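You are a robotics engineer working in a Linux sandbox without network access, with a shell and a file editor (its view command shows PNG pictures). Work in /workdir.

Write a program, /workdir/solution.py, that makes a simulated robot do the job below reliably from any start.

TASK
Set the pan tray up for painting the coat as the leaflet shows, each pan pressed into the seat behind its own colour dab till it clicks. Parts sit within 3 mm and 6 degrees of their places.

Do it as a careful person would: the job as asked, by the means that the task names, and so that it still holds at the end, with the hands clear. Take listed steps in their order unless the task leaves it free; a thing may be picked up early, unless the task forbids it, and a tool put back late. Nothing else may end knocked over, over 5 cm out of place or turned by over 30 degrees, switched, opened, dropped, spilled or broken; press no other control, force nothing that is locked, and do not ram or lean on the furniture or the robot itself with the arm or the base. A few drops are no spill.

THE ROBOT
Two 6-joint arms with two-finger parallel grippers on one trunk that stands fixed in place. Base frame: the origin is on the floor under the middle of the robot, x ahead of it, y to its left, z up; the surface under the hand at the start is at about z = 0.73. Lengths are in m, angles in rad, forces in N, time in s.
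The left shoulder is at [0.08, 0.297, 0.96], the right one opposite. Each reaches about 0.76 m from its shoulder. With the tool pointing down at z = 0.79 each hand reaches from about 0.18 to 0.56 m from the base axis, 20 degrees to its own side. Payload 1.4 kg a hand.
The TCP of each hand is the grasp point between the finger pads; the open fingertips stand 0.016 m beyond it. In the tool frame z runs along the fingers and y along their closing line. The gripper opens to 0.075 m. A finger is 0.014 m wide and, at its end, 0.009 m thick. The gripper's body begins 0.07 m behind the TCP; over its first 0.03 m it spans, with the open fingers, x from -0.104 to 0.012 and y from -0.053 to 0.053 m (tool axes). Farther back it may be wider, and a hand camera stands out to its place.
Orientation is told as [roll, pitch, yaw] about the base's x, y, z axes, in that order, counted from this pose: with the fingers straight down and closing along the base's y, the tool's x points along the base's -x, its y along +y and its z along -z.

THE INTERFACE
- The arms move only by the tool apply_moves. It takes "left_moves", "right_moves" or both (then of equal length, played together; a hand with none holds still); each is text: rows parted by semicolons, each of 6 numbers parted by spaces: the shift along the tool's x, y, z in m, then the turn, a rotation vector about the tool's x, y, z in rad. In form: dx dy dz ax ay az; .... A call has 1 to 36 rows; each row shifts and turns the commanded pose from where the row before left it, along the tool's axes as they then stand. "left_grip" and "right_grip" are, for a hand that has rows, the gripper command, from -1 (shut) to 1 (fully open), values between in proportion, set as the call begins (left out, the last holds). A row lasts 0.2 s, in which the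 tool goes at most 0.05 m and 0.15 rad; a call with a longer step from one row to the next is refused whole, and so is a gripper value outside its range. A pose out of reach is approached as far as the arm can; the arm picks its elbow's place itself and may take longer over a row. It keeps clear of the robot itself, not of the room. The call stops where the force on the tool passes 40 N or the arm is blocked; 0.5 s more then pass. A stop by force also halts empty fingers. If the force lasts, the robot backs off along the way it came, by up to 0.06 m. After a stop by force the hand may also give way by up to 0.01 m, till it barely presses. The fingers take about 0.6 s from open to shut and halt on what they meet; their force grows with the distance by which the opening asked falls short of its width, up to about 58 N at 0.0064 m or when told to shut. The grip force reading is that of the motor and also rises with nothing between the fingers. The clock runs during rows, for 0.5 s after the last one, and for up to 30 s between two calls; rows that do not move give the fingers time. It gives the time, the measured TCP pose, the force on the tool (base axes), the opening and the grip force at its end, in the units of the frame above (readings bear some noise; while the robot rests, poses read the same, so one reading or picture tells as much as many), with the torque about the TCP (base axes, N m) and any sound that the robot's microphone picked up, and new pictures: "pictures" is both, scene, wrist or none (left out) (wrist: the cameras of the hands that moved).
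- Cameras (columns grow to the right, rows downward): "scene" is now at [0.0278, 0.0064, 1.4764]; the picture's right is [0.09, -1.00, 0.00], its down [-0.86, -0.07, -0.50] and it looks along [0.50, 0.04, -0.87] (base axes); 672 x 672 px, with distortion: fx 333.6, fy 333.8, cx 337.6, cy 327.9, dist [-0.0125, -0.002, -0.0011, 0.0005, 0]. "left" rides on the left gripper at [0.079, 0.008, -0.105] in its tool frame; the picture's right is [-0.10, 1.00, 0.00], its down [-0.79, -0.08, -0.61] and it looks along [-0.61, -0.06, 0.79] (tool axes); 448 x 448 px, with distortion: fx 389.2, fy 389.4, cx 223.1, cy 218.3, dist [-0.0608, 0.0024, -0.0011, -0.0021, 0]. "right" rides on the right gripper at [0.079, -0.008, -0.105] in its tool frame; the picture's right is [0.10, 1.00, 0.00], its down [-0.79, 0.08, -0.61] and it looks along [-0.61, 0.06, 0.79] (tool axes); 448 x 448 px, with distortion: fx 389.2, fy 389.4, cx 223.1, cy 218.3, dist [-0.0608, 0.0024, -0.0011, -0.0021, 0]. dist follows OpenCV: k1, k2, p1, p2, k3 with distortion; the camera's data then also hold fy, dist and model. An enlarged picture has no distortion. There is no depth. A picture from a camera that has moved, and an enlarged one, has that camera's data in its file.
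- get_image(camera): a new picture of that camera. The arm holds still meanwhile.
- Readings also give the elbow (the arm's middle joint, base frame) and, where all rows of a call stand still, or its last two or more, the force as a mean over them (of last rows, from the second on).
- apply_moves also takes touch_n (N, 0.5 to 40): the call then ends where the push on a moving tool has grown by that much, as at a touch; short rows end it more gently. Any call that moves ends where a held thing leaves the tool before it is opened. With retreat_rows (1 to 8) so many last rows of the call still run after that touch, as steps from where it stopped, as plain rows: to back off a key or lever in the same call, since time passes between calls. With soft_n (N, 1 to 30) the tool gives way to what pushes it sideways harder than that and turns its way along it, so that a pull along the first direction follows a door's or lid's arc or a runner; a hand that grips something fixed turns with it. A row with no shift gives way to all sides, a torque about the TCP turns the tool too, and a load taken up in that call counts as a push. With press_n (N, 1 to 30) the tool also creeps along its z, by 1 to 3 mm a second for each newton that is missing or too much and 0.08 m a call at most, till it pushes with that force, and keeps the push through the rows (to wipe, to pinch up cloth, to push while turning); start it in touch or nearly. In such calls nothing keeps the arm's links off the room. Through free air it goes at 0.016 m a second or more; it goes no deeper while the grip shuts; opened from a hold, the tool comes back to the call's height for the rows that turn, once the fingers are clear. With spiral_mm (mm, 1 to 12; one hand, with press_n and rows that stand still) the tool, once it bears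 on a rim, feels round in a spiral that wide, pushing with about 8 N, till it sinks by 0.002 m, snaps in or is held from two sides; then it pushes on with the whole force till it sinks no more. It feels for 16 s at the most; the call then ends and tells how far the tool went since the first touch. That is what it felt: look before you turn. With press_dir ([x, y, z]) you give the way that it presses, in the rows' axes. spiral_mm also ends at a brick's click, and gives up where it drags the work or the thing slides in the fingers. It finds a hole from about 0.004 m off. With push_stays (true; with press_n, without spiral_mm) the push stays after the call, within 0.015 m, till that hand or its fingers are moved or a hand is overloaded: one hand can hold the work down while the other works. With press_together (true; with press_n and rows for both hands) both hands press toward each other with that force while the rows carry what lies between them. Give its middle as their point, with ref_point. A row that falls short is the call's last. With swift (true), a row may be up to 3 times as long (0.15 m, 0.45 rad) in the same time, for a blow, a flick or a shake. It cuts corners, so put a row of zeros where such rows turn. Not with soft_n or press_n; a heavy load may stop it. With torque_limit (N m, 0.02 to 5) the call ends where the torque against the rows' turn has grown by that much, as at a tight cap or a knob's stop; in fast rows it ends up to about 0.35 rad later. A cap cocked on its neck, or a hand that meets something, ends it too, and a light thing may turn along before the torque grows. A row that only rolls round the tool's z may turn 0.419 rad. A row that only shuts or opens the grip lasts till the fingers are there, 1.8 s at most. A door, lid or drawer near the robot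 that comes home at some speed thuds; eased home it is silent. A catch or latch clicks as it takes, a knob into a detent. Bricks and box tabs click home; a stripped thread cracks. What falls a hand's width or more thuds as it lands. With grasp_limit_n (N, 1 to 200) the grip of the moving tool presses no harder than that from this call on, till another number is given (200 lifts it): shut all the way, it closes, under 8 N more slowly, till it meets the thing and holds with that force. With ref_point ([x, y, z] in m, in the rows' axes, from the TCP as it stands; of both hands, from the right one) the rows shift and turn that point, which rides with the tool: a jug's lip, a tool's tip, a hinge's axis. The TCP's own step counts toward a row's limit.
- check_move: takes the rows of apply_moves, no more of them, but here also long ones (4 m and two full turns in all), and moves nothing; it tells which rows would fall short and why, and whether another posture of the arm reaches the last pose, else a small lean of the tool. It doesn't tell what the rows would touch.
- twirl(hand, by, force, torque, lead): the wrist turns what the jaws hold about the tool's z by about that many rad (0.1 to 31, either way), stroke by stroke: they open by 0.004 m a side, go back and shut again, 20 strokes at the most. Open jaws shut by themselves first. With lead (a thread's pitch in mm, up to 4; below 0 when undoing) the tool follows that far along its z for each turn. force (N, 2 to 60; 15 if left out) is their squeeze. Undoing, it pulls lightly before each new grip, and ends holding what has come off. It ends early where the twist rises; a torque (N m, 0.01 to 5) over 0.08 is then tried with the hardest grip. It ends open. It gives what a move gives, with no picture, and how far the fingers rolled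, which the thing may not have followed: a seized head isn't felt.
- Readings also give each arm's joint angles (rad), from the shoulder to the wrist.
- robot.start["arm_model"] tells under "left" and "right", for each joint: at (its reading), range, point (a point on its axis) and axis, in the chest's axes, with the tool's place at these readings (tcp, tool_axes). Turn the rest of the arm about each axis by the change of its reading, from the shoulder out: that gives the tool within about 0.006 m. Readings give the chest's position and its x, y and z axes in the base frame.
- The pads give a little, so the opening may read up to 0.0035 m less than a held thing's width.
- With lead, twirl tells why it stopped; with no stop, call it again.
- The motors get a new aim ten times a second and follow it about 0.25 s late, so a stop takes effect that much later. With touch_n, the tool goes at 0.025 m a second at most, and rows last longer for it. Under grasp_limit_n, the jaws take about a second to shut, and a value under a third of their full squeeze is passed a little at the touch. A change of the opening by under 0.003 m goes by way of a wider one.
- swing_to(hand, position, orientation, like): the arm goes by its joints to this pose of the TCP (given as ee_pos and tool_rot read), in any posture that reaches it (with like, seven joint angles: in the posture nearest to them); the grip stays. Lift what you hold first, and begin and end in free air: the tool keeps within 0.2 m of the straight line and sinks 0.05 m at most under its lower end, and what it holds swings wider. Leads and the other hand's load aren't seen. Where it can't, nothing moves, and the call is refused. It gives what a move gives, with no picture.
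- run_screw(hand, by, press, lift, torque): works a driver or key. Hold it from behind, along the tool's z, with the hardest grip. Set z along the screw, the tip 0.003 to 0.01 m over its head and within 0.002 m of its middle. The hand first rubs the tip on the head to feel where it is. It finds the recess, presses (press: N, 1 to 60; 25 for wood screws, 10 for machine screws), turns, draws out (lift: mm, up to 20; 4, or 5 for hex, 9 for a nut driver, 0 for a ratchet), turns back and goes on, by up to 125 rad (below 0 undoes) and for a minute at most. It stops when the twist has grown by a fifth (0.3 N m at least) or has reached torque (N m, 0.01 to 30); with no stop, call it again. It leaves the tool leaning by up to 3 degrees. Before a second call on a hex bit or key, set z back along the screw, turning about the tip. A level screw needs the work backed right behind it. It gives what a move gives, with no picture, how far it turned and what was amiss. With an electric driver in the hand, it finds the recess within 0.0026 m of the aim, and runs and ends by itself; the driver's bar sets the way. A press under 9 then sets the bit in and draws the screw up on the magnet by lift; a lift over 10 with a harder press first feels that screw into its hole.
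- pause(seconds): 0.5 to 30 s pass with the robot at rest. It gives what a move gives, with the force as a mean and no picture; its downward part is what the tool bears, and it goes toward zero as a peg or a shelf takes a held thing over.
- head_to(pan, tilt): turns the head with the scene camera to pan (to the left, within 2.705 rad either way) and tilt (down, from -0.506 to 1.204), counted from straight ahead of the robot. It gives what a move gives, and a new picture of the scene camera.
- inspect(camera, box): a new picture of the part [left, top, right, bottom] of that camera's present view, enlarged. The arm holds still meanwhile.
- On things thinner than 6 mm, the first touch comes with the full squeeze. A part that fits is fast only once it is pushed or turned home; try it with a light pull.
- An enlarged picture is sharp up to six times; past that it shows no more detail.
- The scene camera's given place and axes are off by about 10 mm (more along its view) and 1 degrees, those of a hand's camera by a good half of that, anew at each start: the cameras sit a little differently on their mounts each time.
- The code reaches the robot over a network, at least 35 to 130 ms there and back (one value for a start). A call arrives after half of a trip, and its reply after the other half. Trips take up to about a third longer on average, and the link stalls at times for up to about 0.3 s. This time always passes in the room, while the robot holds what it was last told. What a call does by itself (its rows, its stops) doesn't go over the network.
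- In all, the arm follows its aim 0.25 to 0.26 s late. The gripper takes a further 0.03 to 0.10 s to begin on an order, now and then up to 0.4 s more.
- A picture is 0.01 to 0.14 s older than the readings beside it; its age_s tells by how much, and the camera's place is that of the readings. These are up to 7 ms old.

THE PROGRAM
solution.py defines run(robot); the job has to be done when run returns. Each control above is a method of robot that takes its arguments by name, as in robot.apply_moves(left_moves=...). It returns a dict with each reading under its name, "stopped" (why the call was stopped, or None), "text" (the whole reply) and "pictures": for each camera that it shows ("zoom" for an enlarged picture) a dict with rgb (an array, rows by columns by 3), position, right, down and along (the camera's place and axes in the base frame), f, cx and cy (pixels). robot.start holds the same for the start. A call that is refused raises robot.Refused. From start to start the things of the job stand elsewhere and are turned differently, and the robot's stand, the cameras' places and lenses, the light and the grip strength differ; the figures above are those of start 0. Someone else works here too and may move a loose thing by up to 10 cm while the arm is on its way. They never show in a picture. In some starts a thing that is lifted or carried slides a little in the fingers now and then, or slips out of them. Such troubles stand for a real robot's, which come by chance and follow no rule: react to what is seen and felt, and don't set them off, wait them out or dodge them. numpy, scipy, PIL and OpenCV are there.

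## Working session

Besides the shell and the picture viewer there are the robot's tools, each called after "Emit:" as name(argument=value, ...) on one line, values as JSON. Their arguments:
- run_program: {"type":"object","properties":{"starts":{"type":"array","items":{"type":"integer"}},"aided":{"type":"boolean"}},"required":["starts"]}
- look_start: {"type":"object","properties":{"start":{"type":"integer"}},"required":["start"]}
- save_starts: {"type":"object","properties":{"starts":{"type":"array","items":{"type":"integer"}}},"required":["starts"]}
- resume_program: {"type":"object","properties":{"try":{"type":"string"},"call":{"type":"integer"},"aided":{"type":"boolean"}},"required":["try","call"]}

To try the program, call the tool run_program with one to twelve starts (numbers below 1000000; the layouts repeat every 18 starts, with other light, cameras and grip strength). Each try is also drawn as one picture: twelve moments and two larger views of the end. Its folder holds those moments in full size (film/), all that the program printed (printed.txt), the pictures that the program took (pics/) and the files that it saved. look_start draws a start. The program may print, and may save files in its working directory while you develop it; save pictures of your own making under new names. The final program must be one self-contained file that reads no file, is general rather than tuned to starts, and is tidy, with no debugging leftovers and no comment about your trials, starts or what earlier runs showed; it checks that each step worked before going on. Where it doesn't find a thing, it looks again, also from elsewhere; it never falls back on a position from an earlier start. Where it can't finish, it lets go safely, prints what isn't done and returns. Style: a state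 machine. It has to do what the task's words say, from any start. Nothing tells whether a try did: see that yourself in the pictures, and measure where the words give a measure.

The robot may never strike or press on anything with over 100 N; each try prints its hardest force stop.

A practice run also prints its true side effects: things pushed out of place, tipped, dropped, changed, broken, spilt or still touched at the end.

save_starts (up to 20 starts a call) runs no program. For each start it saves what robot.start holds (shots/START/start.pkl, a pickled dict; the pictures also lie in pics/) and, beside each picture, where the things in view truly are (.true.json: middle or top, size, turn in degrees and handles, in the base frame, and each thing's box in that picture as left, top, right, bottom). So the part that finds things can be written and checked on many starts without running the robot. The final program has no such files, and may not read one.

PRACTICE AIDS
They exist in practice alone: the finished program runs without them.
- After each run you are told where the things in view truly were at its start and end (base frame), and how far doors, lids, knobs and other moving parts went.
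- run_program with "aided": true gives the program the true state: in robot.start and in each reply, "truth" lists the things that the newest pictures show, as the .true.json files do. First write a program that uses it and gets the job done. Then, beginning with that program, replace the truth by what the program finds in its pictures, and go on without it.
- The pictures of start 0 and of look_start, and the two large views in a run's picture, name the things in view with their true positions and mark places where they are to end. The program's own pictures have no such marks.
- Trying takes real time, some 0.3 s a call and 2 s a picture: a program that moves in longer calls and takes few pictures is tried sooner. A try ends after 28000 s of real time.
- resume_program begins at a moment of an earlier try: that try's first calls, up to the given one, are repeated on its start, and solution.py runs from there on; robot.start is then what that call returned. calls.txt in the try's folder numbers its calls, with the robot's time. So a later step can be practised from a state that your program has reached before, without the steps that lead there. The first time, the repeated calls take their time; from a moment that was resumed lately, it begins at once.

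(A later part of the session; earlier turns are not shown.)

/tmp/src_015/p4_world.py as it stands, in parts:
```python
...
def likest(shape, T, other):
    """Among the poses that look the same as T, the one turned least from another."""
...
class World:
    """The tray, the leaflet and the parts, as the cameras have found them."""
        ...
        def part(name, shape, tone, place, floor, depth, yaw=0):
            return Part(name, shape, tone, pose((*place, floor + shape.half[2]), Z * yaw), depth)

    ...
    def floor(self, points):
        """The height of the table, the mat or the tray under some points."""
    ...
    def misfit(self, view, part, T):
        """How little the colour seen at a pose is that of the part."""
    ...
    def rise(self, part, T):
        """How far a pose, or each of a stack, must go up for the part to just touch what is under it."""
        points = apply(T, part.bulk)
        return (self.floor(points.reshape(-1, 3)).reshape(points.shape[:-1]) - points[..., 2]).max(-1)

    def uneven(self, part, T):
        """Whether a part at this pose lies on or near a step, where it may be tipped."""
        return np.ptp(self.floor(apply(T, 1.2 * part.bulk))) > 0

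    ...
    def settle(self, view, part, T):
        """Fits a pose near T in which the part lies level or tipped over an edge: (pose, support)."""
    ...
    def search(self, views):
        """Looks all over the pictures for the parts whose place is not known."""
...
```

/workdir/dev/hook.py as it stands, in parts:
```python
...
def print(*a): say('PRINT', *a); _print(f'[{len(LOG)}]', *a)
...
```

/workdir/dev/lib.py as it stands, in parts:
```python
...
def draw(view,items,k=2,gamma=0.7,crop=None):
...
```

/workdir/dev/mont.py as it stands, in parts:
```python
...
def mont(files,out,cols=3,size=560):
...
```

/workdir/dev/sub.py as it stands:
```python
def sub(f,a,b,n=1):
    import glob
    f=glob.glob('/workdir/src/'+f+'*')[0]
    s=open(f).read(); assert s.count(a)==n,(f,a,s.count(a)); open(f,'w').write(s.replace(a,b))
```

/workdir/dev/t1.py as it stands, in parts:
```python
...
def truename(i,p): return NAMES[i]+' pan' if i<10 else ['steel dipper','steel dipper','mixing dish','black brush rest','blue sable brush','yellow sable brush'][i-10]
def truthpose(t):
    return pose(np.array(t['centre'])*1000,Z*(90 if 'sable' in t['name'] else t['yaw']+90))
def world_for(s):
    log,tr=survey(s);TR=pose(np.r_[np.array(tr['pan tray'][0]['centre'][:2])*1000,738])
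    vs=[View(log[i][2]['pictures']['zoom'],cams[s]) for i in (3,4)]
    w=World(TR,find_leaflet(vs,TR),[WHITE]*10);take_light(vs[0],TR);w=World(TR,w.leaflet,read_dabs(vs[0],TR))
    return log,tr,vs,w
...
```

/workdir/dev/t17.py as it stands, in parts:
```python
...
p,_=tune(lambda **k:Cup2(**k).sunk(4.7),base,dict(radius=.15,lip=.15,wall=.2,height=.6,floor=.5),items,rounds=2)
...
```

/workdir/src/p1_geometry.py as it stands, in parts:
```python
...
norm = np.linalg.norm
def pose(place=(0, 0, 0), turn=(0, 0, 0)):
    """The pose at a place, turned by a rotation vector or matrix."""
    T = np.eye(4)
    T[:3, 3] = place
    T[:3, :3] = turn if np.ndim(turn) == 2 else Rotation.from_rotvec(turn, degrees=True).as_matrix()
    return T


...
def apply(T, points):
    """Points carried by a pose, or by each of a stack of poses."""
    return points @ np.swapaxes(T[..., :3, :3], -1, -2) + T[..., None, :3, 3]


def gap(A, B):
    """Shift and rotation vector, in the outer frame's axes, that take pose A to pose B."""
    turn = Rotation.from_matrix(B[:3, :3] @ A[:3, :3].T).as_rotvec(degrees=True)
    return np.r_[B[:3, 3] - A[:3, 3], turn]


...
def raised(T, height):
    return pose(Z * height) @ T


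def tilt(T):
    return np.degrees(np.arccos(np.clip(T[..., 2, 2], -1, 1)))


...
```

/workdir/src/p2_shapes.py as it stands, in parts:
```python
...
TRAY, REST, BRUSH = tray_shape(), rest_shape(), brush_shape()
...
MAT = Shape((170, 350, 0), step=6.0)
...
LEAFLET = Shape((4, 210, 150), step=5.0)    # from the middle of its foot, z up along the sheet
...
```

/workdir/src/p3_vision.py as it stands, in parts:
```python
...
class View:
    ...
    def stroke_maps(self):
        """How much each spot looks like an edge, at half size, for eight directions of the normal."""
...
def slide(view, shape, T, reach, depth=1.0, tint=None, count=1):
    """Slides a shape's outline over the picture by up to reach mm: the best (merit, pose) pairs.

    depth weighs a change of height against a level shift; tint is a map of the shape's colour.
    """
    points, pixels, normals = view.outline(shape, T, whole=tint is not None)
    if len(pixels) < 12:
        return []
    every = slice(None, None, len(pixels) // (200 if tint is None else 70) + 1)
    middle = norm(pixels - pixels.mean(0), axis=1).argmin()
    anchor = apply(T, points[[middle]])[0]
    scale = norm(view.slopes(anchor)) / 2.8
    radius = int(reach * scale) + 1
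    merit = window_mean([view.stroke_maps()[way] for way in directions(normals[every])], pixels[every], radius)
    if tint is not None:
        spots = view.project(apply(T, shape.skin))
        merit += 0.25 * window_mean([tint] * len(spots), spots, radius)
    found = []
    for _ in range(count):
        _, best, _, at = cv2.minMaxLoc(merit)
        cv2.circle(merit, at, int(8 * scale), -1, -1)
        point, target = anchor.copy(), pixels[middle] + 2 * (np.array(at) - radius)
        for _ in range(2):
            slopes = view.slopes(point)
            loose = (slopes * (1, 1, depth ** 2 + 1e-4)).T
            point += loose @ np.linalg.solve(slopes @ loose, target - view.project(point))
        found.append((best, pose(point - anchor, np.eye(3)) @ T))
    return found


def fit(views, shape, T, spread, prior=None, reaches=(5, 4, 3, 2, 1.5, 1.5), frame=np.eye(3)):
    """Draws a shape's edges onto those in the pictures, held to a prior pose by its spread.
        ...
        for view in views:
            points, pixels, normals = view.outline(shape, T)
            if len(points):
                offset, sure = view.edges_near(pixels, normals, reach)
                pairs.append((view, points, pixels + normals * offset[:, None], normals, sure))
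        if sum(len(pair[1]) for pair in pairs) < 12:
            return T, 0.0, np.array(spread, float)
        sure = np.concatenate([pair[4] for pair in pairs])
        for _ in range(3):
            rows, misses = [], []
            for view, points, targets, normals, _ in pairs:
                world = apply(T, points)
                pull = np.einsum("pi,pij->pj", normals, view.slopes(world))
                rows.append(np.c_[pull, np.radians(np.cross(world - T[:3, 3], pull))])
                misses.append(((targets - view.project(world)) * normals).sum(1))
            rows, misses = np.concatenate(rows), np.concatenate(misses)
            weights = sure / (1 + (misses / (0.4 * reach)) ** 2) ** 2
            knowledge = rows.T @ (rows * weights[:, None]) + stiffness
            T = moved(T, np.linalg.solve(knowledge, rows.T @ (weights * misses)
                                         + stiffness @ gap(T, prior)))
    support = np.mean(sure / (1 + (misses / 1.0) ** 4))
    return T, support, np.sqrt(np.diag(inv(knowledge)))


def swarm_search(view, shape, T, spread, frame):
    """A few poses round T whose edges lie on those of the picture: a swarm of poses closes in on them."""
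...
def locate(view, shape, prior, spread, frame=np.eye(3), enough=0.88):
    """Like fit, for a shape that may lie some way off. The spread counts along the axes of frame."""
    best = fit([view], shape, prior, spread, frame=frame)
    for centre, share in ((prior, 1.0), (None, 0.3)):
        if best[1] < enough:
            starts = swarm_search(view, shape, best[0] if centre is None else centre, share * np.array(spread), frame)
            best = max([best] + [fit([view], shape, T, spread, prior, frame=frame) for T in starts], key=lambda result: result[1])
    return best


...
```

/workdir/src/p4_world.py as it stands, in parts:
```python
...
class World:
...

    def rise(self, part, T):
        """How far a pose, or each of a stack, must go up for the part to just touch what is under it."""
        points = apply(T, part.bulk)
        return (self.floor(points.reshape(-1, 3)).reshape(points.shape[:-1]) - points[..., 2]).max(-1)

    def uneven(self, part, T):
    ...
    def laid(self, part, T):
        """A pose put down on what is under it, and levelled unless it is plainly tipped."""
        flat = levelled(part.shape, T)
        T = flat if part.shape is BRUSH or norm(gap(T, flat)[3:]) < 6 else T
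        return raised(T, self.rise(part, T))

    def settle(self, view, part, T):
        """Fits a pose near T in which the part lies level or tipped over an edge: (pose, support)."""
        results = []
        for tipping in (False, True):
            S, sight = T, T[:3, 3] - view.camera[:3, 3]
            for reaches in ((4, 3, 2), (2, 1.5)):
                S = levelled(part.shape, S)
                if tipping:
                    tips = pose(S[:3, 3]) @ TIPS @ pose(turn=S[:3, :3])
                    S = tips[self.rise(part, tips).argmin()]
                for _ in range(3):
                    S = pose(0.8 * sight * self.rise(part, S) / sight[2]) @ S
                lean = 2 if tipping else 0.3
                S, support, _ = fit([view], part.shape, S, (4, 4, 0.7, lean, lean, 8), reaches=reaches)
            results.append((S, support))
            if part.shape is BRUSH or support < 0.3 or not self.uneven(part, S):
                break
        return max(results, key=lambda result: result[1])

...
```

View /tmp/a.png

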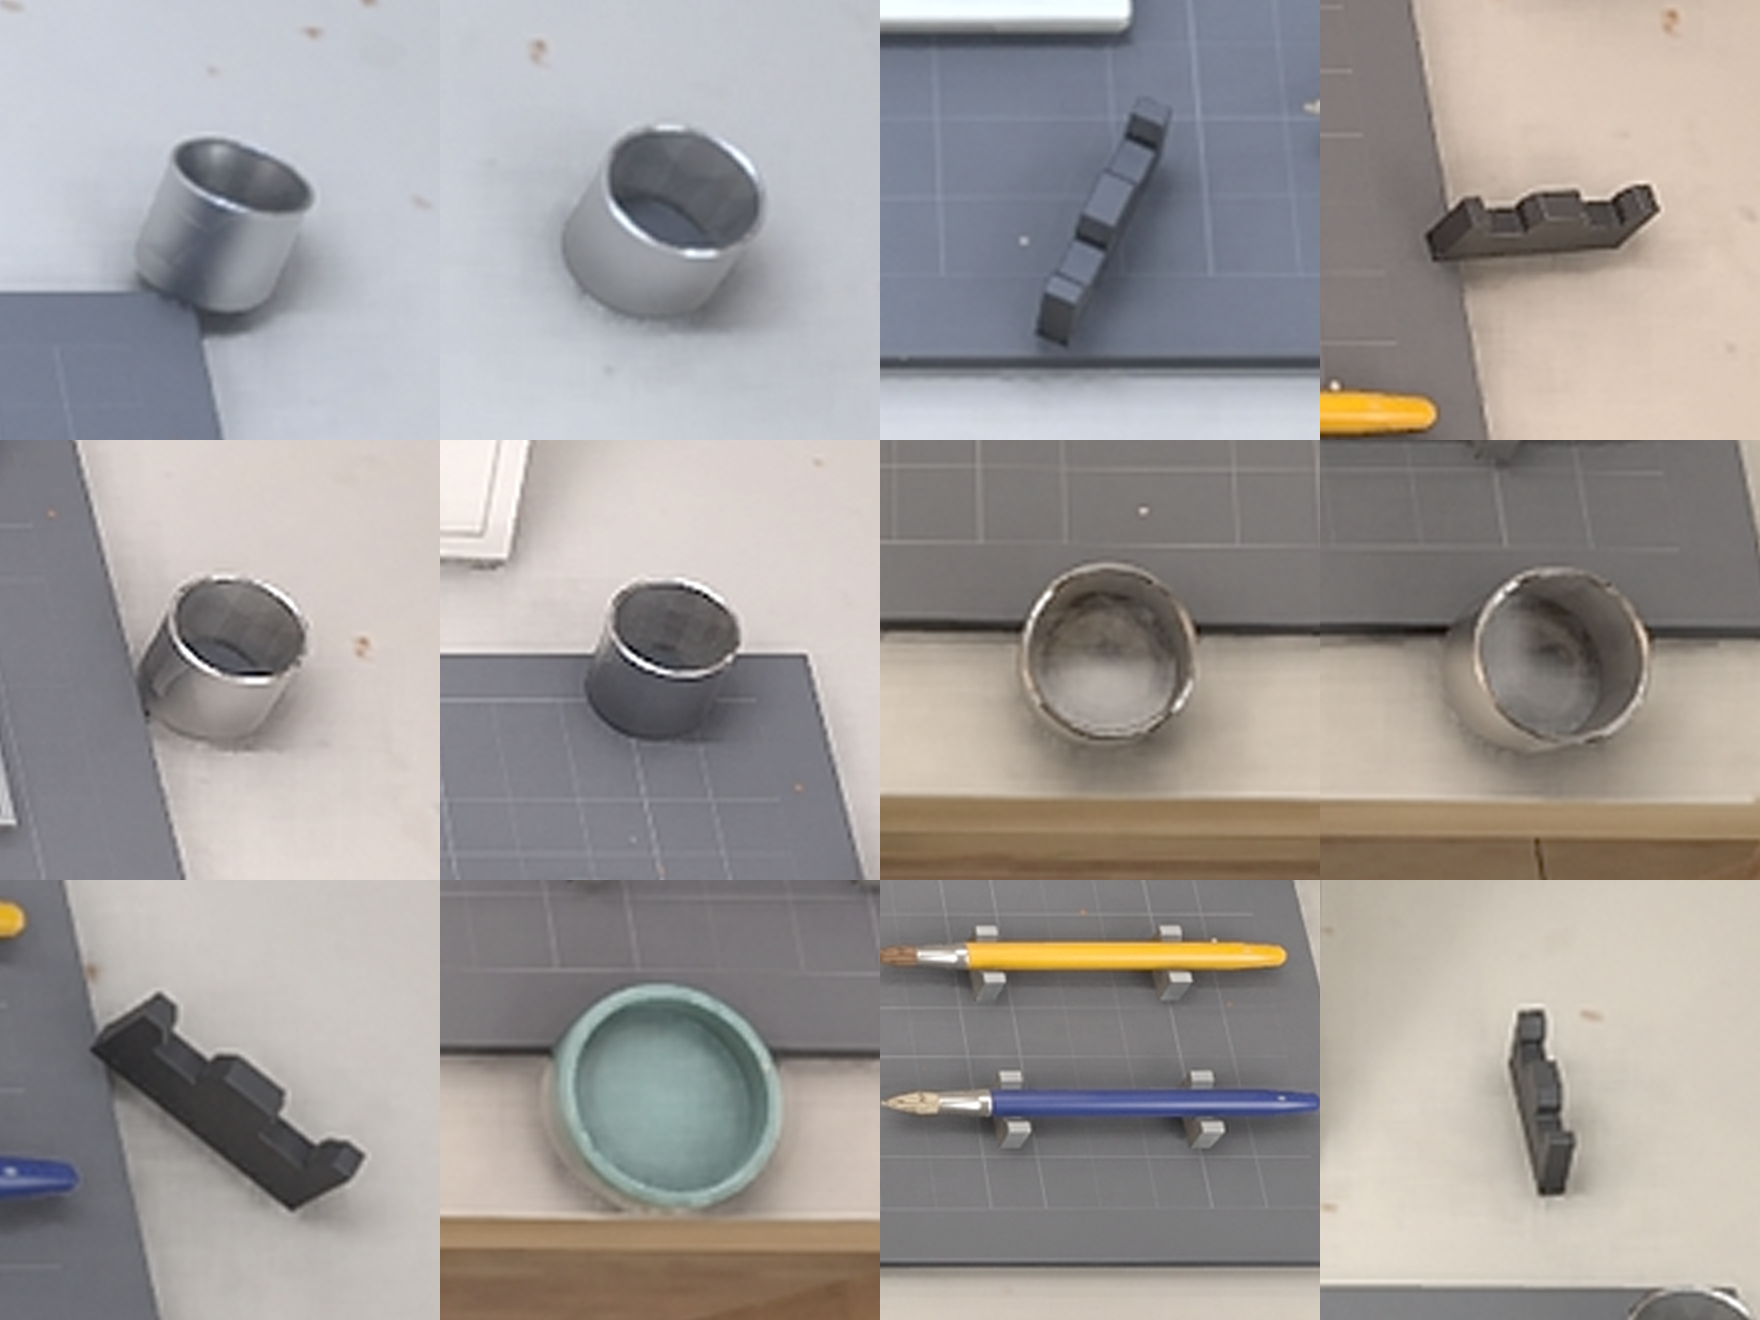

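```bash
cd /workdir/dev; cat > t24.py <<'E'
from t1 import *
orig=World.assign
def assign(self,views,parts,found,enough):
    i=self.parts.index(parts[0]);p=parts[0]
    if i>=10 and (not ONLY or i in ONLY):
        tts=[truthpose(t) for t in tr[truename(i,p)]];print(' ',s,p.name,end=': ');shown=[]
        for q,v,T in sorted(found,key=lambda x:-x[0]):
            if any(norm(gap(likest(p.shape,U,T),T))<10 for U in shown): continue
            shown.append(T);d=min(norm(T[:3,3]-U[:3,3]) for U in tts)
            if len(shown)<4 or d<20: print(f'{"*" if d<6 else "~" if d<20 else ""}q{q:.2f} s{fit([v],p.shape,T,np.full(6,.01),reaches=(1.5,))[1]:.2f} m{self.misfit(v,p,T):.1f} t{tilt(T):.0f}',end=' | ')
        print(flush=True)
    orig(self,views,parts,found,enough)
World.assign=assign
ONLY=[int(x) for x in sys.argv[1].split(',') if x]
for s in map(int,sys.argv[2:]):
    log,tr,vs,w=world_for(s);w.search(vs)
E
(OMP_NUM_THREADS=1 timeout 570 python3 t24.py , 0 1 2 3 4 5 6 7 8 > /tmp/o1 2>&1 &  OMP_NUM_THREADS=1 timeout 570 python3 t24.py , 9 10 11 12 13 14 15 16 17 >/tmp/o2 2>&1; wait); for k in dipper rest blue yellow dish; do cat /tmp/o1 /tmp/o2 | grep $k | sed 's/ t0//g; s/[a-z ]*:/:/' | cut -c1-200; echo; done
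```

```text
  0: *q0.93 s0.91 m0.6 | *q0.93 s0.82 m0.9 | ~q0.56 s0.51 m0.7 | 
  1: *q0.87 s0.80 m1.2 | *q0.84 s0.81 m1.1 | q0.36 s0.27 m0.6 | 
  2: *q0.97 s0.96 m0.6 t1 | *q0.85 s0.86 m0.8 | q0.50 s0.46 m0.6 t1 | ~q0.48 s0.43 m0.8 t11 | 
  3: *q0.91 s0.89 m0.9 | *q0.87 s0.81 m1.2 t1 | q0.57 s0.53 m0.7 | 
  4: ~q0.84 s0.79 m0.7 | *q0.79 s0.79 m1.6 | *q0.71 s0.62 m0.6 | 
  5: *q0.95 s0.85 m0.7 | *q0.83 s0.88 m1.1 t21 | ~q0.65 s0.67 m1.0 t1 | 
  6: *q0.91 s0.91 m1.3 | *q0.88 s0.93 m1.4 t1 | ~q0.65 s0.58 m0.9 t22 | ~q0.57 s0.53 m1.0 t12 | ~q0.54 s0.51 m0.9 | 
  7: *q0.92 s0.88 m1.4 t17 | *q0.92 s0.93 m1.2 | ~q0.52 s0.49 m1.4 | *q0.43 s0.37 m1.5 t7 | ~q0.35 s0.31 m0.4 | 
  8: *q0.89 s0.86 m1.2 t20 | *q0.84 s0.85 m1.4 | ~q0.37 s0.34 m1.1 t1 | 
  9: *q0.88 s0.89 m1.0 t22 | *q0.87 s0.83 m1.1 | q0.52 s0.60 m1.8 | 
  10: *q0.85 s0.80 m1.1 | *q0.85 s0.85 m0.5 t16 | q0.47 s0.40 m1.0 | 
  11: *q0.74 s0.76 m0.8 t2 | *q0.73 s0.71 m0.6 t1 | *q0.73 s0.71 m1.7 t17 | 
  12: *q0.92 s0.92 m1.1 | *q0.83 s0.78 m0.9 t17 | ~q0.55 s0.49 m0.5 | 
  13: *q0.96 s0.92 m0.7 | *q0.78 s0.88 m2.3 t19 | q0.43 s0.41 m0.6 t2 | 
  13: *q0.96 s0.92 m0.7 | *q0.78 s0.88 m2.3 t19 | q0.43 s0.41 m0.6 t2 | 
  14: *q0.92 s0.87 m0.5 | *q0.82 s0.72 m0.8 | ~q0.56 s0.49 m0.3 | ~q0.39 s0.34 m0.8 | 
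  15: q0.36 s0.30 m0.5 | q0.34 s0.30 m1.0 | q0.31 s0.24 m0.7 | 
  15: q0.36 s0.30 m0.5 | q0.34 s0.30 m1.0 | q0.31 s0.24 m0.7 | 
  16: *q0.87 s0.83 m0.5 | *q0.86 s0.94 m1.2 | q0.52 s0.47 m0.8 | 
  17: *q0.98 s0.95 m0.8 | *q0.92 s0.88 m0.6 | q0.59 s0.53 m0.6 | 

  0: *q0.83 s0.90 m1.5 t1 | q0.51 s0.49 m0.7 | q0.51 s0.52 m1.5 | ~q0.51 s0.50 m0.4 t1 | *q0.48 s0.50 m0.9 t1 | ~q0.39 s0.39 m0.8 | ~q0.39 s0.41 m1.5 | ~q0.37 s0.41 m1.4 | 
  1: *q0.86 s0.88 m1.0 | q0.56 s0.52 m0.6 t2 | q0.54 s0.51 m1.0 | *q0.53 s0.53 m0.1 | ~q0.43 s0.42 m0.2 | 
  2: *q0.92 s0.93 m0.3 | q0.60 s0.57 m1.4 | q0.60 s0.57 m1.4 | 
  3: *q0.87 s0.83 m1.0 | q0.57 s0.57 m1.3 | *q0.45 s0.41 m1.3 | 
  4: *q0.86 s0.94 m1.1 | q0.49 s0.46 m1.5 | q0.49 s0.48 m0.9 | 
  5: *q0.85 s0.92 m1.2 t12 | *q0.68 s0.69 m1.1 | q0.61 s0.64 m1.4 | 
  6: *q0.81 s0.88 m0.5 | q0.59 s0.61 m1.5 t4 | q0.58 s0.61 m1.3 | 
  7: *q0.77 s0.73 m0.6 t3 | *q0.52 s0.46 m0.7 t12 | q0.49 s0.76 m1.9 | *q0.47 s0.40 m0.5 | ~q0.41 s0.38 m0.7 | 
  8: *q0.76 s0.80 m0.5 | q0.59 s0.59 m1.1 | q0.55 s0.56 m0.5 | ~q0.54 s0.49 m0.5 | ~q0.41 s0.38 m0.3 | 
  9: *q0.85 s0.91 m1.2 t2 | q0.67 s0.64 m0.8 | q0.59 s0.53 m1.0 | 
  10: *q0.83 s0.79 m1.1 | q0.57 s0.63 m0.9 t4 | q0.54 s0.59 m1.2 | 
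  11: *q0.80 s0.86 m1.5 | q0.59 s0.57 m0.9 | q0.48 s0.44 m0.5 | 
  12: *q0.86 s0.83 m0.6 | q0.54 s0.50 m1.2 | q0.47 s0.45 m0.7 t3 | 
  13: q0.62 s0.65 m1.3 | *q0.60 s0.64 m1.7 | q0.57 s0.50 m1.4 | 
  13: q0.62 s0.65 m1.3 | *q0.60 s0.64 m1.7 | q0.57 s0.50 m1.4 | 
  14: *q0.91 s0.94 m1.1 | q0.62 s0.58 m1.2 t4 | q0.59 s0.59 m1.2 | 
  15: q0.46 s0.51 m1.7 t1 | q0.44 s0.49 m1.7 t2 | q0.39 s0.34 m1.0 | 
  15: q0.46 s0.51 m1.7 t1 | q0.44 s0.49 m1.7 t2 | q0.39 s0.34 m1.0 | 
  16: *q0.87 s0.91 m0.6 | q0.58 s0.55 m0.7 | q0.51 s0.57 m1.0 | 
  17: *q0.85 s0.87 m0.8 | *q0.57 s0.56 m0.7 | q0.53 s0.54 m1.2 | ~q0.41 s0.35 m0.6 | 

  0: q0.73 s0.84 m3.8 | q0.73 s0.83 m3.8 | q0.73 s0.84 m3.8 | *q0.72 s0.54 m0.4 | *q0.64 s0.52 m0.4 | ~q0.54 s0.46 m0.2 | ~q0.46 s0.40 m1.0 | 
  0: q0.73 s0.84 m3.8 | q0.73 s0.83 m3.8 | q0.73 s0.84 m3.8 | *q0.72 s0.54 m0.4 | *q0.64 s0.52 m0.4 | ~q0.54 s0.46 m0.2 | ~q0.46 s0.40 m1.0 | 
  1: *q0.87 s0.81 m0.4 | ~q0.78 s0.72 m0.3 | q0.70 s0.61 m0.2 | 
  2: *q0.83 s0.75 m0.5 | ~q0.73 s0.67 m0.5 | q0.72 s0.82 m3.8 | 
  3: *q0.85 s0.75 m0.3 | q0.71 s0.78 m3.8 | q0.71 s0.78 m3.8 | 
  4: *q0.89 s0.91 m0.6 | ~q0.77 s0.80 m0.8 | q0.75 s0.82 m3.6 | 
  5: *q0.86 s0.80 m0.2 | ~q0.75 s0.69 m0.2 | q0.74 s0.84 m3.9 | 
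  6: *q0.91 s0.89 m0.2 | q0.76 s0.92 m3.9 | ~q0.74 s0.72 m0.2 | ~q0.53 s0.52 m0.8 | 
  7: *q0.95 s0.94 m0.3 | ~q0.80 s0.82 m0.3 | q0.71 s0.84 m3.8 | 
  8: *q0.87 s0.82 m0.4 | *q0.78 s0.77 m0.5 | q0.70 s0.82 m3.8 | 
  9: *q0.86 s0.83 m0.4 | *q0.77 s0.76 m0.5 | q0.70 s0.80 m3.9 | ~q0.55 s0.53 m0.9 | 
  10: *q0.88 s0.85 m0.6 | *q0.77 s0.77 m0.8 | q0.73 s0.82 m3.9 | 
  11: *q0.84 s0.75 m0.2 | q0.75 s0.86 m3.8 | q0.74 s0.82 m3.8 | ~q0.70 s0.66 m0.2 | 
  12: *q0.88 s0.87 m0.6 | ~q0.76 s0.79 m0.6 | q0.70 s0.70 m0.6 | ~q0.65 s0.63 m0.5 | 
  13: *q0.94 s0.93 m0.5 | q0.73 s0.69 m0.5 | q0.72 s0.84 m3.9 | ~q0.64 s0.61 m1.0 | 
  14: *q0.96 s0.92 m0.2 | *q0.81 s0.80 m0.2 | q0.73 s0.87 m3.8 | 
  15: *q0.85 s0.84 m0.6 | *q0.72 s0.76 m0.4 | q0.71 s0.81 m4.0 | ~q0.52 s0.46 m0.5 | 
  16: *q0.86 s0.83 m0.3 | *q0.77 s0.77 m0.4 | q0.73 s0.83 m3.9 | ~q0.60 s0.54 m0.9 | 
  17: ~q0.76 s0.81 m1.0 | *q0.73 s0.63 m0.4 | q0.70 s0.85 m3.9 | 

  0: *q0.94 s0.85 m0.1 | q0.83 s0.72 m0.1 | ~q0.83 s0.73 m0.1 | 
  1: *q0.94 s0.86 m0.3 | q0.83 s0.75 m0.2 | ~q0.80 s0.74 m0.2 | 
  2: *q0.96 s0.87 m0.4 | q0.86 s0.78 m0.3 | ~q0.83 s0.74 m0.1 | 
  3: *q0.97 s0.86 m0.1 | q0.88 s0.78 m0.1 | ~q0.82 s0.72 m0.1 | 
  4: *q0.96 s0.90 m0.8 | q0.84 s0.78 m0.9 | ~q0.82 s0.78 m0.9 | ~q0.58 s0.53 m1.0 | 
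  5: *q0.98 s0.90 m0.5 | q0.86 s0.79 m0.5 | ~q0.84 s0.75 m0.1 | 
  6: *q0.99 s0.90 m0.2 | q0.87 s0.77 m0.2 | ~q0.82 s0.73 m0.1 | 
  7: *q1.02 s0.90 m0.3 | q0.90 s0.80 m0.4 | ~q0.89 s0.80 m0.4 | 
  8: *q0.96 s0.85 m0.5 | ~q0.87 s0.77 m0.5 | q0.85 s0.74 m0.5 | 
  9: *q0.96 s0.86 m0.3 | q0.85 s0.75 m0.3 | ~q0.82 s0.75 m0.2 | 
  10: *q0.97 s0.87 m0.3 | ~q0.85 s0.78 m0.3 | q0.85 s0.75 m0.3 | 
  11: *q0.98 s0.89 m0.4 | q0.84 s0.74 m0.4 | ~q0.80 s0.72 m0.2 | ~q0.78 s0.70 m0.7 | ~q0.54 s0.50 m0.5 | 
  12: *q1.01 s0.91 m0.2 | q0.90 s0.78 m0.3 | ~q0.87 s0.77 m0.2 | 
  13: *q0.98 s0.90 m0.2 | q0.88 s0.81 m0.1 | ~q0.86 s0.80 m0.1 | 
  14: *q1.01 s0.92 m0.1 | q0.89 s0.81 m0.2 | ~q0.84 s0.75 m0.1 | 
  15: *q0.99 s0.87 m0.4 | q0.87 s0.75 m0.4 | ~q0.86 s0.75 m0.4 | 
  16: *q0.99 s0.88 m0.5 | ~q0.89 s0.79 m0.5 | q0.87 s0.77 m0.6 | 
  17: *q0.93 s0.89 m1.2 | q0.82 s0.77 m1.2 | ~q0.80 s0.78 m1.3 | ~q0.39 s0.40 m1.9 | 

  0: *q0.98 s0.91 m0.3 | q0.49 s0.58 m2.9 | q0.48 s0.54 m2.8 | 
  1: *q0.89 s0.80 m0.6 t11 | ~q0.51 s0.59 m0.2 | q0.45 s0.51 m3.3 | 
  2: *q0.92 s0.87 m0.4 t1 | q0.45 s0.50 m3.1 | q0.45 s0.56 m2.6 | 
  3: *q0.91 s0.84 m0.4 t12 | *q0.83 s0.71 m0.4 | q0.44 s0.53 m2.7 | 
  4: *q0.96 s0.91 m0.8 | q0.57 s0.67 m3.4 | q0.54 s0.66 m2.2 | 
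  5: *q0.97 s0.89 m0.5 | q0.57 s0.66 m2.9 | q0.53 s0.68 m2.4 | 
  6: *q0.93 s0.88 m0.5 t13 | *q0.81 s0.71 m0.4 | q0.53 s0.63 m2.9 | 
  7: *q0.96 s0.90 m0.8 | q0.45 s0.52 m3.0 | q0.34 s0.67 m1.6 | 
  8: *q0.91 s0.88 m1.0 t1 | q0.48 s0.59 m2.6 | q0.43 s0.52 m3.2 | 
  9: *q0.99 s0.91 m0.4 | q0.44 s0.54 m2.8 | q0.42 s0.51 m3.3 | 
  10: *q0.82 s0.70 m0.4 | *q0.78 s0.68 m0.6 t14 | q0.48 s0.56 m3.0 | 
  11: *q0.96 s0.88 m0.4 | q0.50 s0.64 m2.6 | q0.44 s0.53 m3.2 | 
  12: *q0.71 s0.60 m0.6 t12 | q0.45 s0.55 m2.6 | 
  12: *q0.71 s0.60 m0.6 t12 | q0.45 s0.55 m2.6 | 
  13: *q0.92 s0.87 m0.6 | q0.54 s0.65 m2.7 | 
  14: *q0.86 s0.87 m1.3 t1 | q0.46 s0.54 m2.9 | 
  15: *q0.86 s0.88 m2.1 | q0.49 s0.51 m2.0 | q0.47 s0.57 m3.3 | 
  16: *q0.96 s0.86 m0.8 t17 | *q0.76 s0.65 m0.8 | q0.54 s0.63 m2.6 | 
  17: *q0.89 s0.79 m0.4 | q0.49 s0.61 m2.4 | q0.46 s0.58 m2.9 | 
```

```bash
cd /workdir/dev; cat > t25.py <<'E'
from t1 import *
s=int(sys.argv[1]);log,tr,vs,w=world_for(s);w.search(vs)
print([v.grey for v in vs])
ims=[]
for v in vs:
    ims.append(draw(v,[(p.shape,p.T) for p in w.parts if p.T is not None]+[(LEAFLET,w.leaflet),(MAT,w.mat)],k=1.4 and 1))
    m=np.max(v.stroke_maps(),0);ims.append(cv2.resize(np.uint8(np.dstack([m]*3).clip(0,1)*255),None,fx=2,fy=2))
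mont(ims,'/tmp/a.png',2,800)
E
OMP_NUM_THREADS=1 python3 t25.py 15; cat c4.py | head -30
```

```text
[array([ 94.1 , 102.49, 122.17], dtype=float32), array([98., 98., 98.])]
from lib import *
import glob
def survey(s):
    log=load(f'00[45]_start{s}'); tr={}
    for t in json.load(open('truth2.json'))[str(s)]: tr.setdefault(t['name'],[]).append(t)
    return log,tr
def tpose(t):
    return pose(np.array(t['centre'])*1000,Z*(t['yaw']+90))
if __name__=='__main__':
  acc=[]
  for s in range(0,18,2):
    log,tr=survey(s)
    TR=pose(np.r_[np.array(tr['pan tray'][0]['centre'][:2])*1000,738])
    vs=[View(log[i][2]['pictures']['zoom']) for i in (3,4)]
    t0=time.time()
    T,sup,sd=locate(vs[0],TRAY,TR,(20,20,15,1.5,1.5,1.5),40)
    T,sup,sd=fit(vs,TRAY,T,(20,20,15,1.5,1.5,1.5),TR)
    C=TR@inv(T)
    for v in vs: v.camera=C@v.camera
    M,ms,msd=fit(vs,MAT,TR@pose((-10,0,0)),(10,10,10,1,1,1))
    print(s,gap(TR,T),round(sup,2),sd,'mat',gap(TR,M),round(ms,2),round(time.time()-t0,2))
    P=[]
    for n in tr:
        if n.endswith(' pan'):
            Tp=tpose(tr[n][0]);F,sp,_=fit(vs[:1],PAN,Tp,(5,5,.1,.1,.1,5));P.append(np.r_[gap(Tp,F),sp])
    print('  pans',np.mean(P,0),np.std(P,0))
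    acc.append([ortho(vs[1],pose(TR[:3,3]+(x,-252,13))@spin(Z,90),(-90,90,-15,15),0.13).astype(float) for x in (-124,-64)])
  acc=np.mean(acc,0).astype(np.uint8)
  stack([acc[0],acc[1],draw(vs[0],[(TRAY,TR),(MAT,M)],2,crop=(500,350,300))],'/tmp/a.png')
```

View /tmp/a.png

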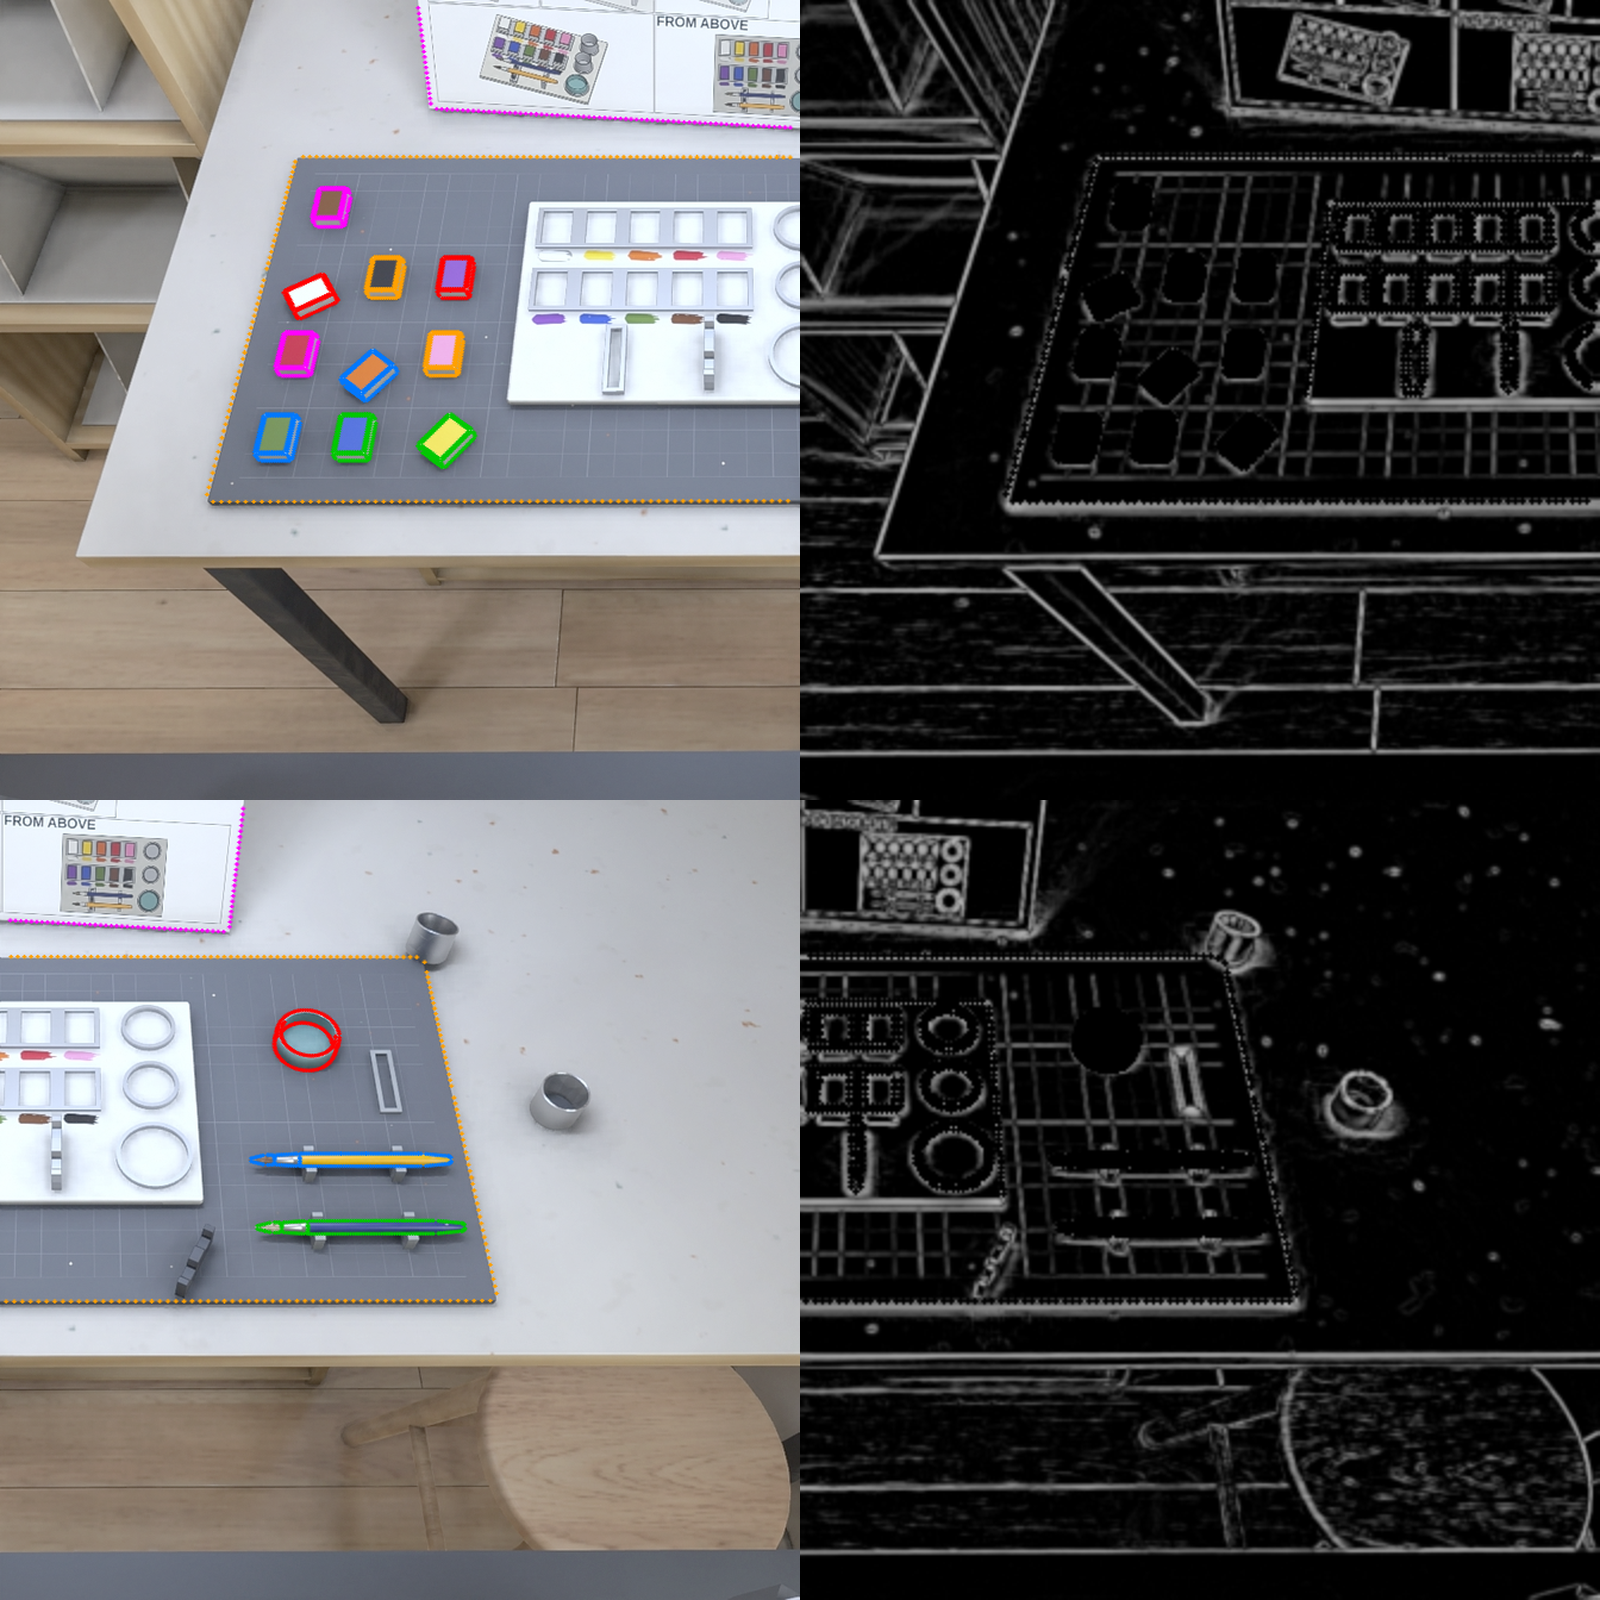

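```bash
cd /workdir/dev; sed -i 's/take_light(vs\[0\],TR);w=World/take_light(vs[0],TR);take_light(vs[1],TR);w=World/' t1.py; python3 - <<'E'
from sub import sub
sub('p4','''    def rise(self, part, T):
        """How far a pose, or each of a stack, must go up for the part to just touch what is under it."""
        points = apply(T, part.bulk)
        return (self.floor(points.reshape(-1, 3)).reshape(points.shape[:-1]) - points[..., 2]).max(-1)
''','''    def rise(self, part, T, footprint=1.0):
        """How far a pose, or each of a stack, must go up for the part to just touch what is under it."""
        under, points = apply(T, footprint * part.bulk), apply(T, part.bulk)
        return (self.floor(under.reshape(-1, 3)).reshape(under.shape[:-1]) - points[..., 2]).max(-1)
''')
sub('p4','''        T = flat if part.shape is BRUSH or norm(gap(T, flat)[3:]) < 6 else T
        return raised(T, self.rise(part, T))
''','''        T = flat if part.shape is BRUSH or norm(gap(T, flat)[3:]) < 6 else T
        return raised(T, self.rise(part, T, 0.85))
''')
sub('p4','''                for _ in range(3):
                    S = pose(0.8 * sight * self.rise(part, S) / sight[2]) @ S
                lean = 2 if tipping else 0.3
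                S, support, _ = fit([view], part.shape, S, (4, 4, 0.7, lean, lean, 8), reaches=reaches)
            results.append((S, support))
            if part.shape is BRUSH or support < 0.3 or not self.uneven(part, S):
                break
        return max(results, key=lambda result: result[1])
''','''                footprint = 1 if tipping or part.shape is BRUSH else 0.2
                for _ in range(3):
                    S = pose(0.8 * sight * self.rise(part, S, footprint) / sight[2]) @ S
                lean = 3 if tipping else 0.3
                spread = (4, 4, 0.7, lean, lean, 8)
                S, support, _ = fit([view], part.shape, S, spread, reaches=reaches)
            if thorough:
                S, support, _ = locate(view, part.shape, S, spread)
            results.append((S, support - 0.03 * max(self.rise(part, S, 0.75) - 2, 0)))
            if part.shape is BRUSH or support < 0.3 or not self.uneven(part, S):
                break
        return max(results, key=lambda result: result[1])
''')
sub('p4',"def settle(self, view, part, T):","def settle(self, view, part, T, thorough):")
sub('p4','''        found = []
        for T in chosen:
            T, support = self.settle(view, parts[0], slide(view, shape, T, 6, 0, tint)[0][1])
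            merit = slide(view, shape, T, 0, 0, tint)[0][0]
            found.append(((0.6 * support + 0.7 * merit) * min(1, view.share(shape, T) + 0.2), view, T))
        return found
''','''
        def rated(T, thorough):
            T, support = self.settle(view, parts[0], T, thorough)
            merit = slide(view, shape, T, 0, 0, tint)[0][0]
            return (0.6 * support + 0.7 * merit) * min(1, view.share(shape, T) + 0.2), view, T

        found = [rated(slide(view, shape, T, 6, 0, tint)[0][1], False) for T in chosen]
        best = []
        for quality, _, T in sorted(found, key=lambda item: -item[0]):
            new = all(norm(gap(likest(shape, T, other), other)) > 10 for other in best)
            if new and quality > 0.45 and min(self.misfit(view, part, T) for part in parts) < 3:
                best.append(T)
        return found + [rated(T, True) for T in best[:len(parts) + 2]]
''')
sub('p3','''    best = fit([view], shape, prior, spread, frame=frame)
    for centre, share in ((prior, 1.0), (None, 0.3)):
        if best[1] < enough:
            starts = swarm_search(view, shape, best[0] if centre is None else centre, share * np.array(spread), frame)
            best = max([best] + [fit([view], shape, T, spread, prior, frame=frame) for T in starts], key=lambda result: result[1])
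    return best
''','''    def likelihood(result):
        return result[1] - 0.006 * norm(gap(prior, result[0]) @ np.kron(np.eye(2), frame) / spread) ** 2

    best = fit([view], shape, prior, spread, frame=frame)
    for centre, share in ((prior, 1.0), (None, 0.3)):
        if best[1] < enough:
            starts = swarm_search(view, shape, best[0] if centre is None else centre, share * np.array(spread), frame)
            best = max([best] + [fit([view], shape, T, spread, prior, frame=frame) for T in starts], key=likelihood)
    return best
''')
E
(OMP_NUM_THREADS=1 timeout 570 python3 t1.py 0 1 2 3 4 5 6 7 8 > /tmp/o1 2>&1 &  OMP_NUM_THREADS=1 timeout 570 python3 t1.py 9 10 11 12 13 14 15 16 17 >/tmp/o2 2>&1; wait); cat /tmp/o1 /tmp/o2 | sed 's/tray.*leaf.*\] \(max\|$\)/\1/'
```

```text
0 t 1.3 33.0 max 1.7
1 t 1.1 40.6 max 1.7
2 t 1.8 59.4 max 1.4
3 t 1.8 45.7 max 1.6
4 t 1.6 43.4 max 2.0
5 t 1.5 47.4 tray [ 14. -23.   3.  -1.  -1.  -1.] leaf [223. -37.  -8.] [ 1. 31.  5.]
    front dipper [ -1.1  -1.3  -0.   -2.5 -21.4   0. ] tilt 22 true 27 max 1.8
6 t 1.8 55.5 max 1.5
7 t 1.8 45.7 tray [-12.   0.  -5.   0.   0.  -0.] leaf [210. -46.  -8.] [ 0. 26.  8.]
    brush rest [-1.2  0.9  3.4  7.6 -2.1 -1.9] tilt 8 true 11 max 3.7
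8 t 1.4 43.9 max 1.8
9 t 1.3 32.7 max 1.7
10 t 1.1 41.7 tray [-8.  2.  1.  1.  0. -0.] leaf [223. -54.  -8.] [-0. 26. -1.]
    mixing dish [  1.9  -2.2   0.4  -8.4 -15.4   0. ] tilt 17 true 12 max 3.0
11 t 1.7 51.4 tray [-8.  3. -5.  0. -1. -0.] leaf [216.  -2.  -8.] [ 0. 26. -1.]
    back dipper [  1.8  -0.9   0.6  -0.5 -21.   -0. ] tilt 21 true 16
    front dipper [-3.6  0.5 -0.9 -0.1 -3.3  0. ] tilt 3 true 17 max 3.7
12 t 1.9 51.0 tray [-10.  -3.  -1.  -0.   1.  -0.] leaf [221.  68.  -8.] [ -0.  26. -10.]
    front dipper [-1.1 -0.1  0.6  2.3 19.5  0. ] tilt 20 true 16 max 1.9
13 t 1.5 40.6 max 1.6
14 t 1.7 45.9 max 1.5
15 t 1.8 50.2 max 1.7
16 t 1.7 47.5 max 1.9
17 t 1.5 44.7 max 1.6
```

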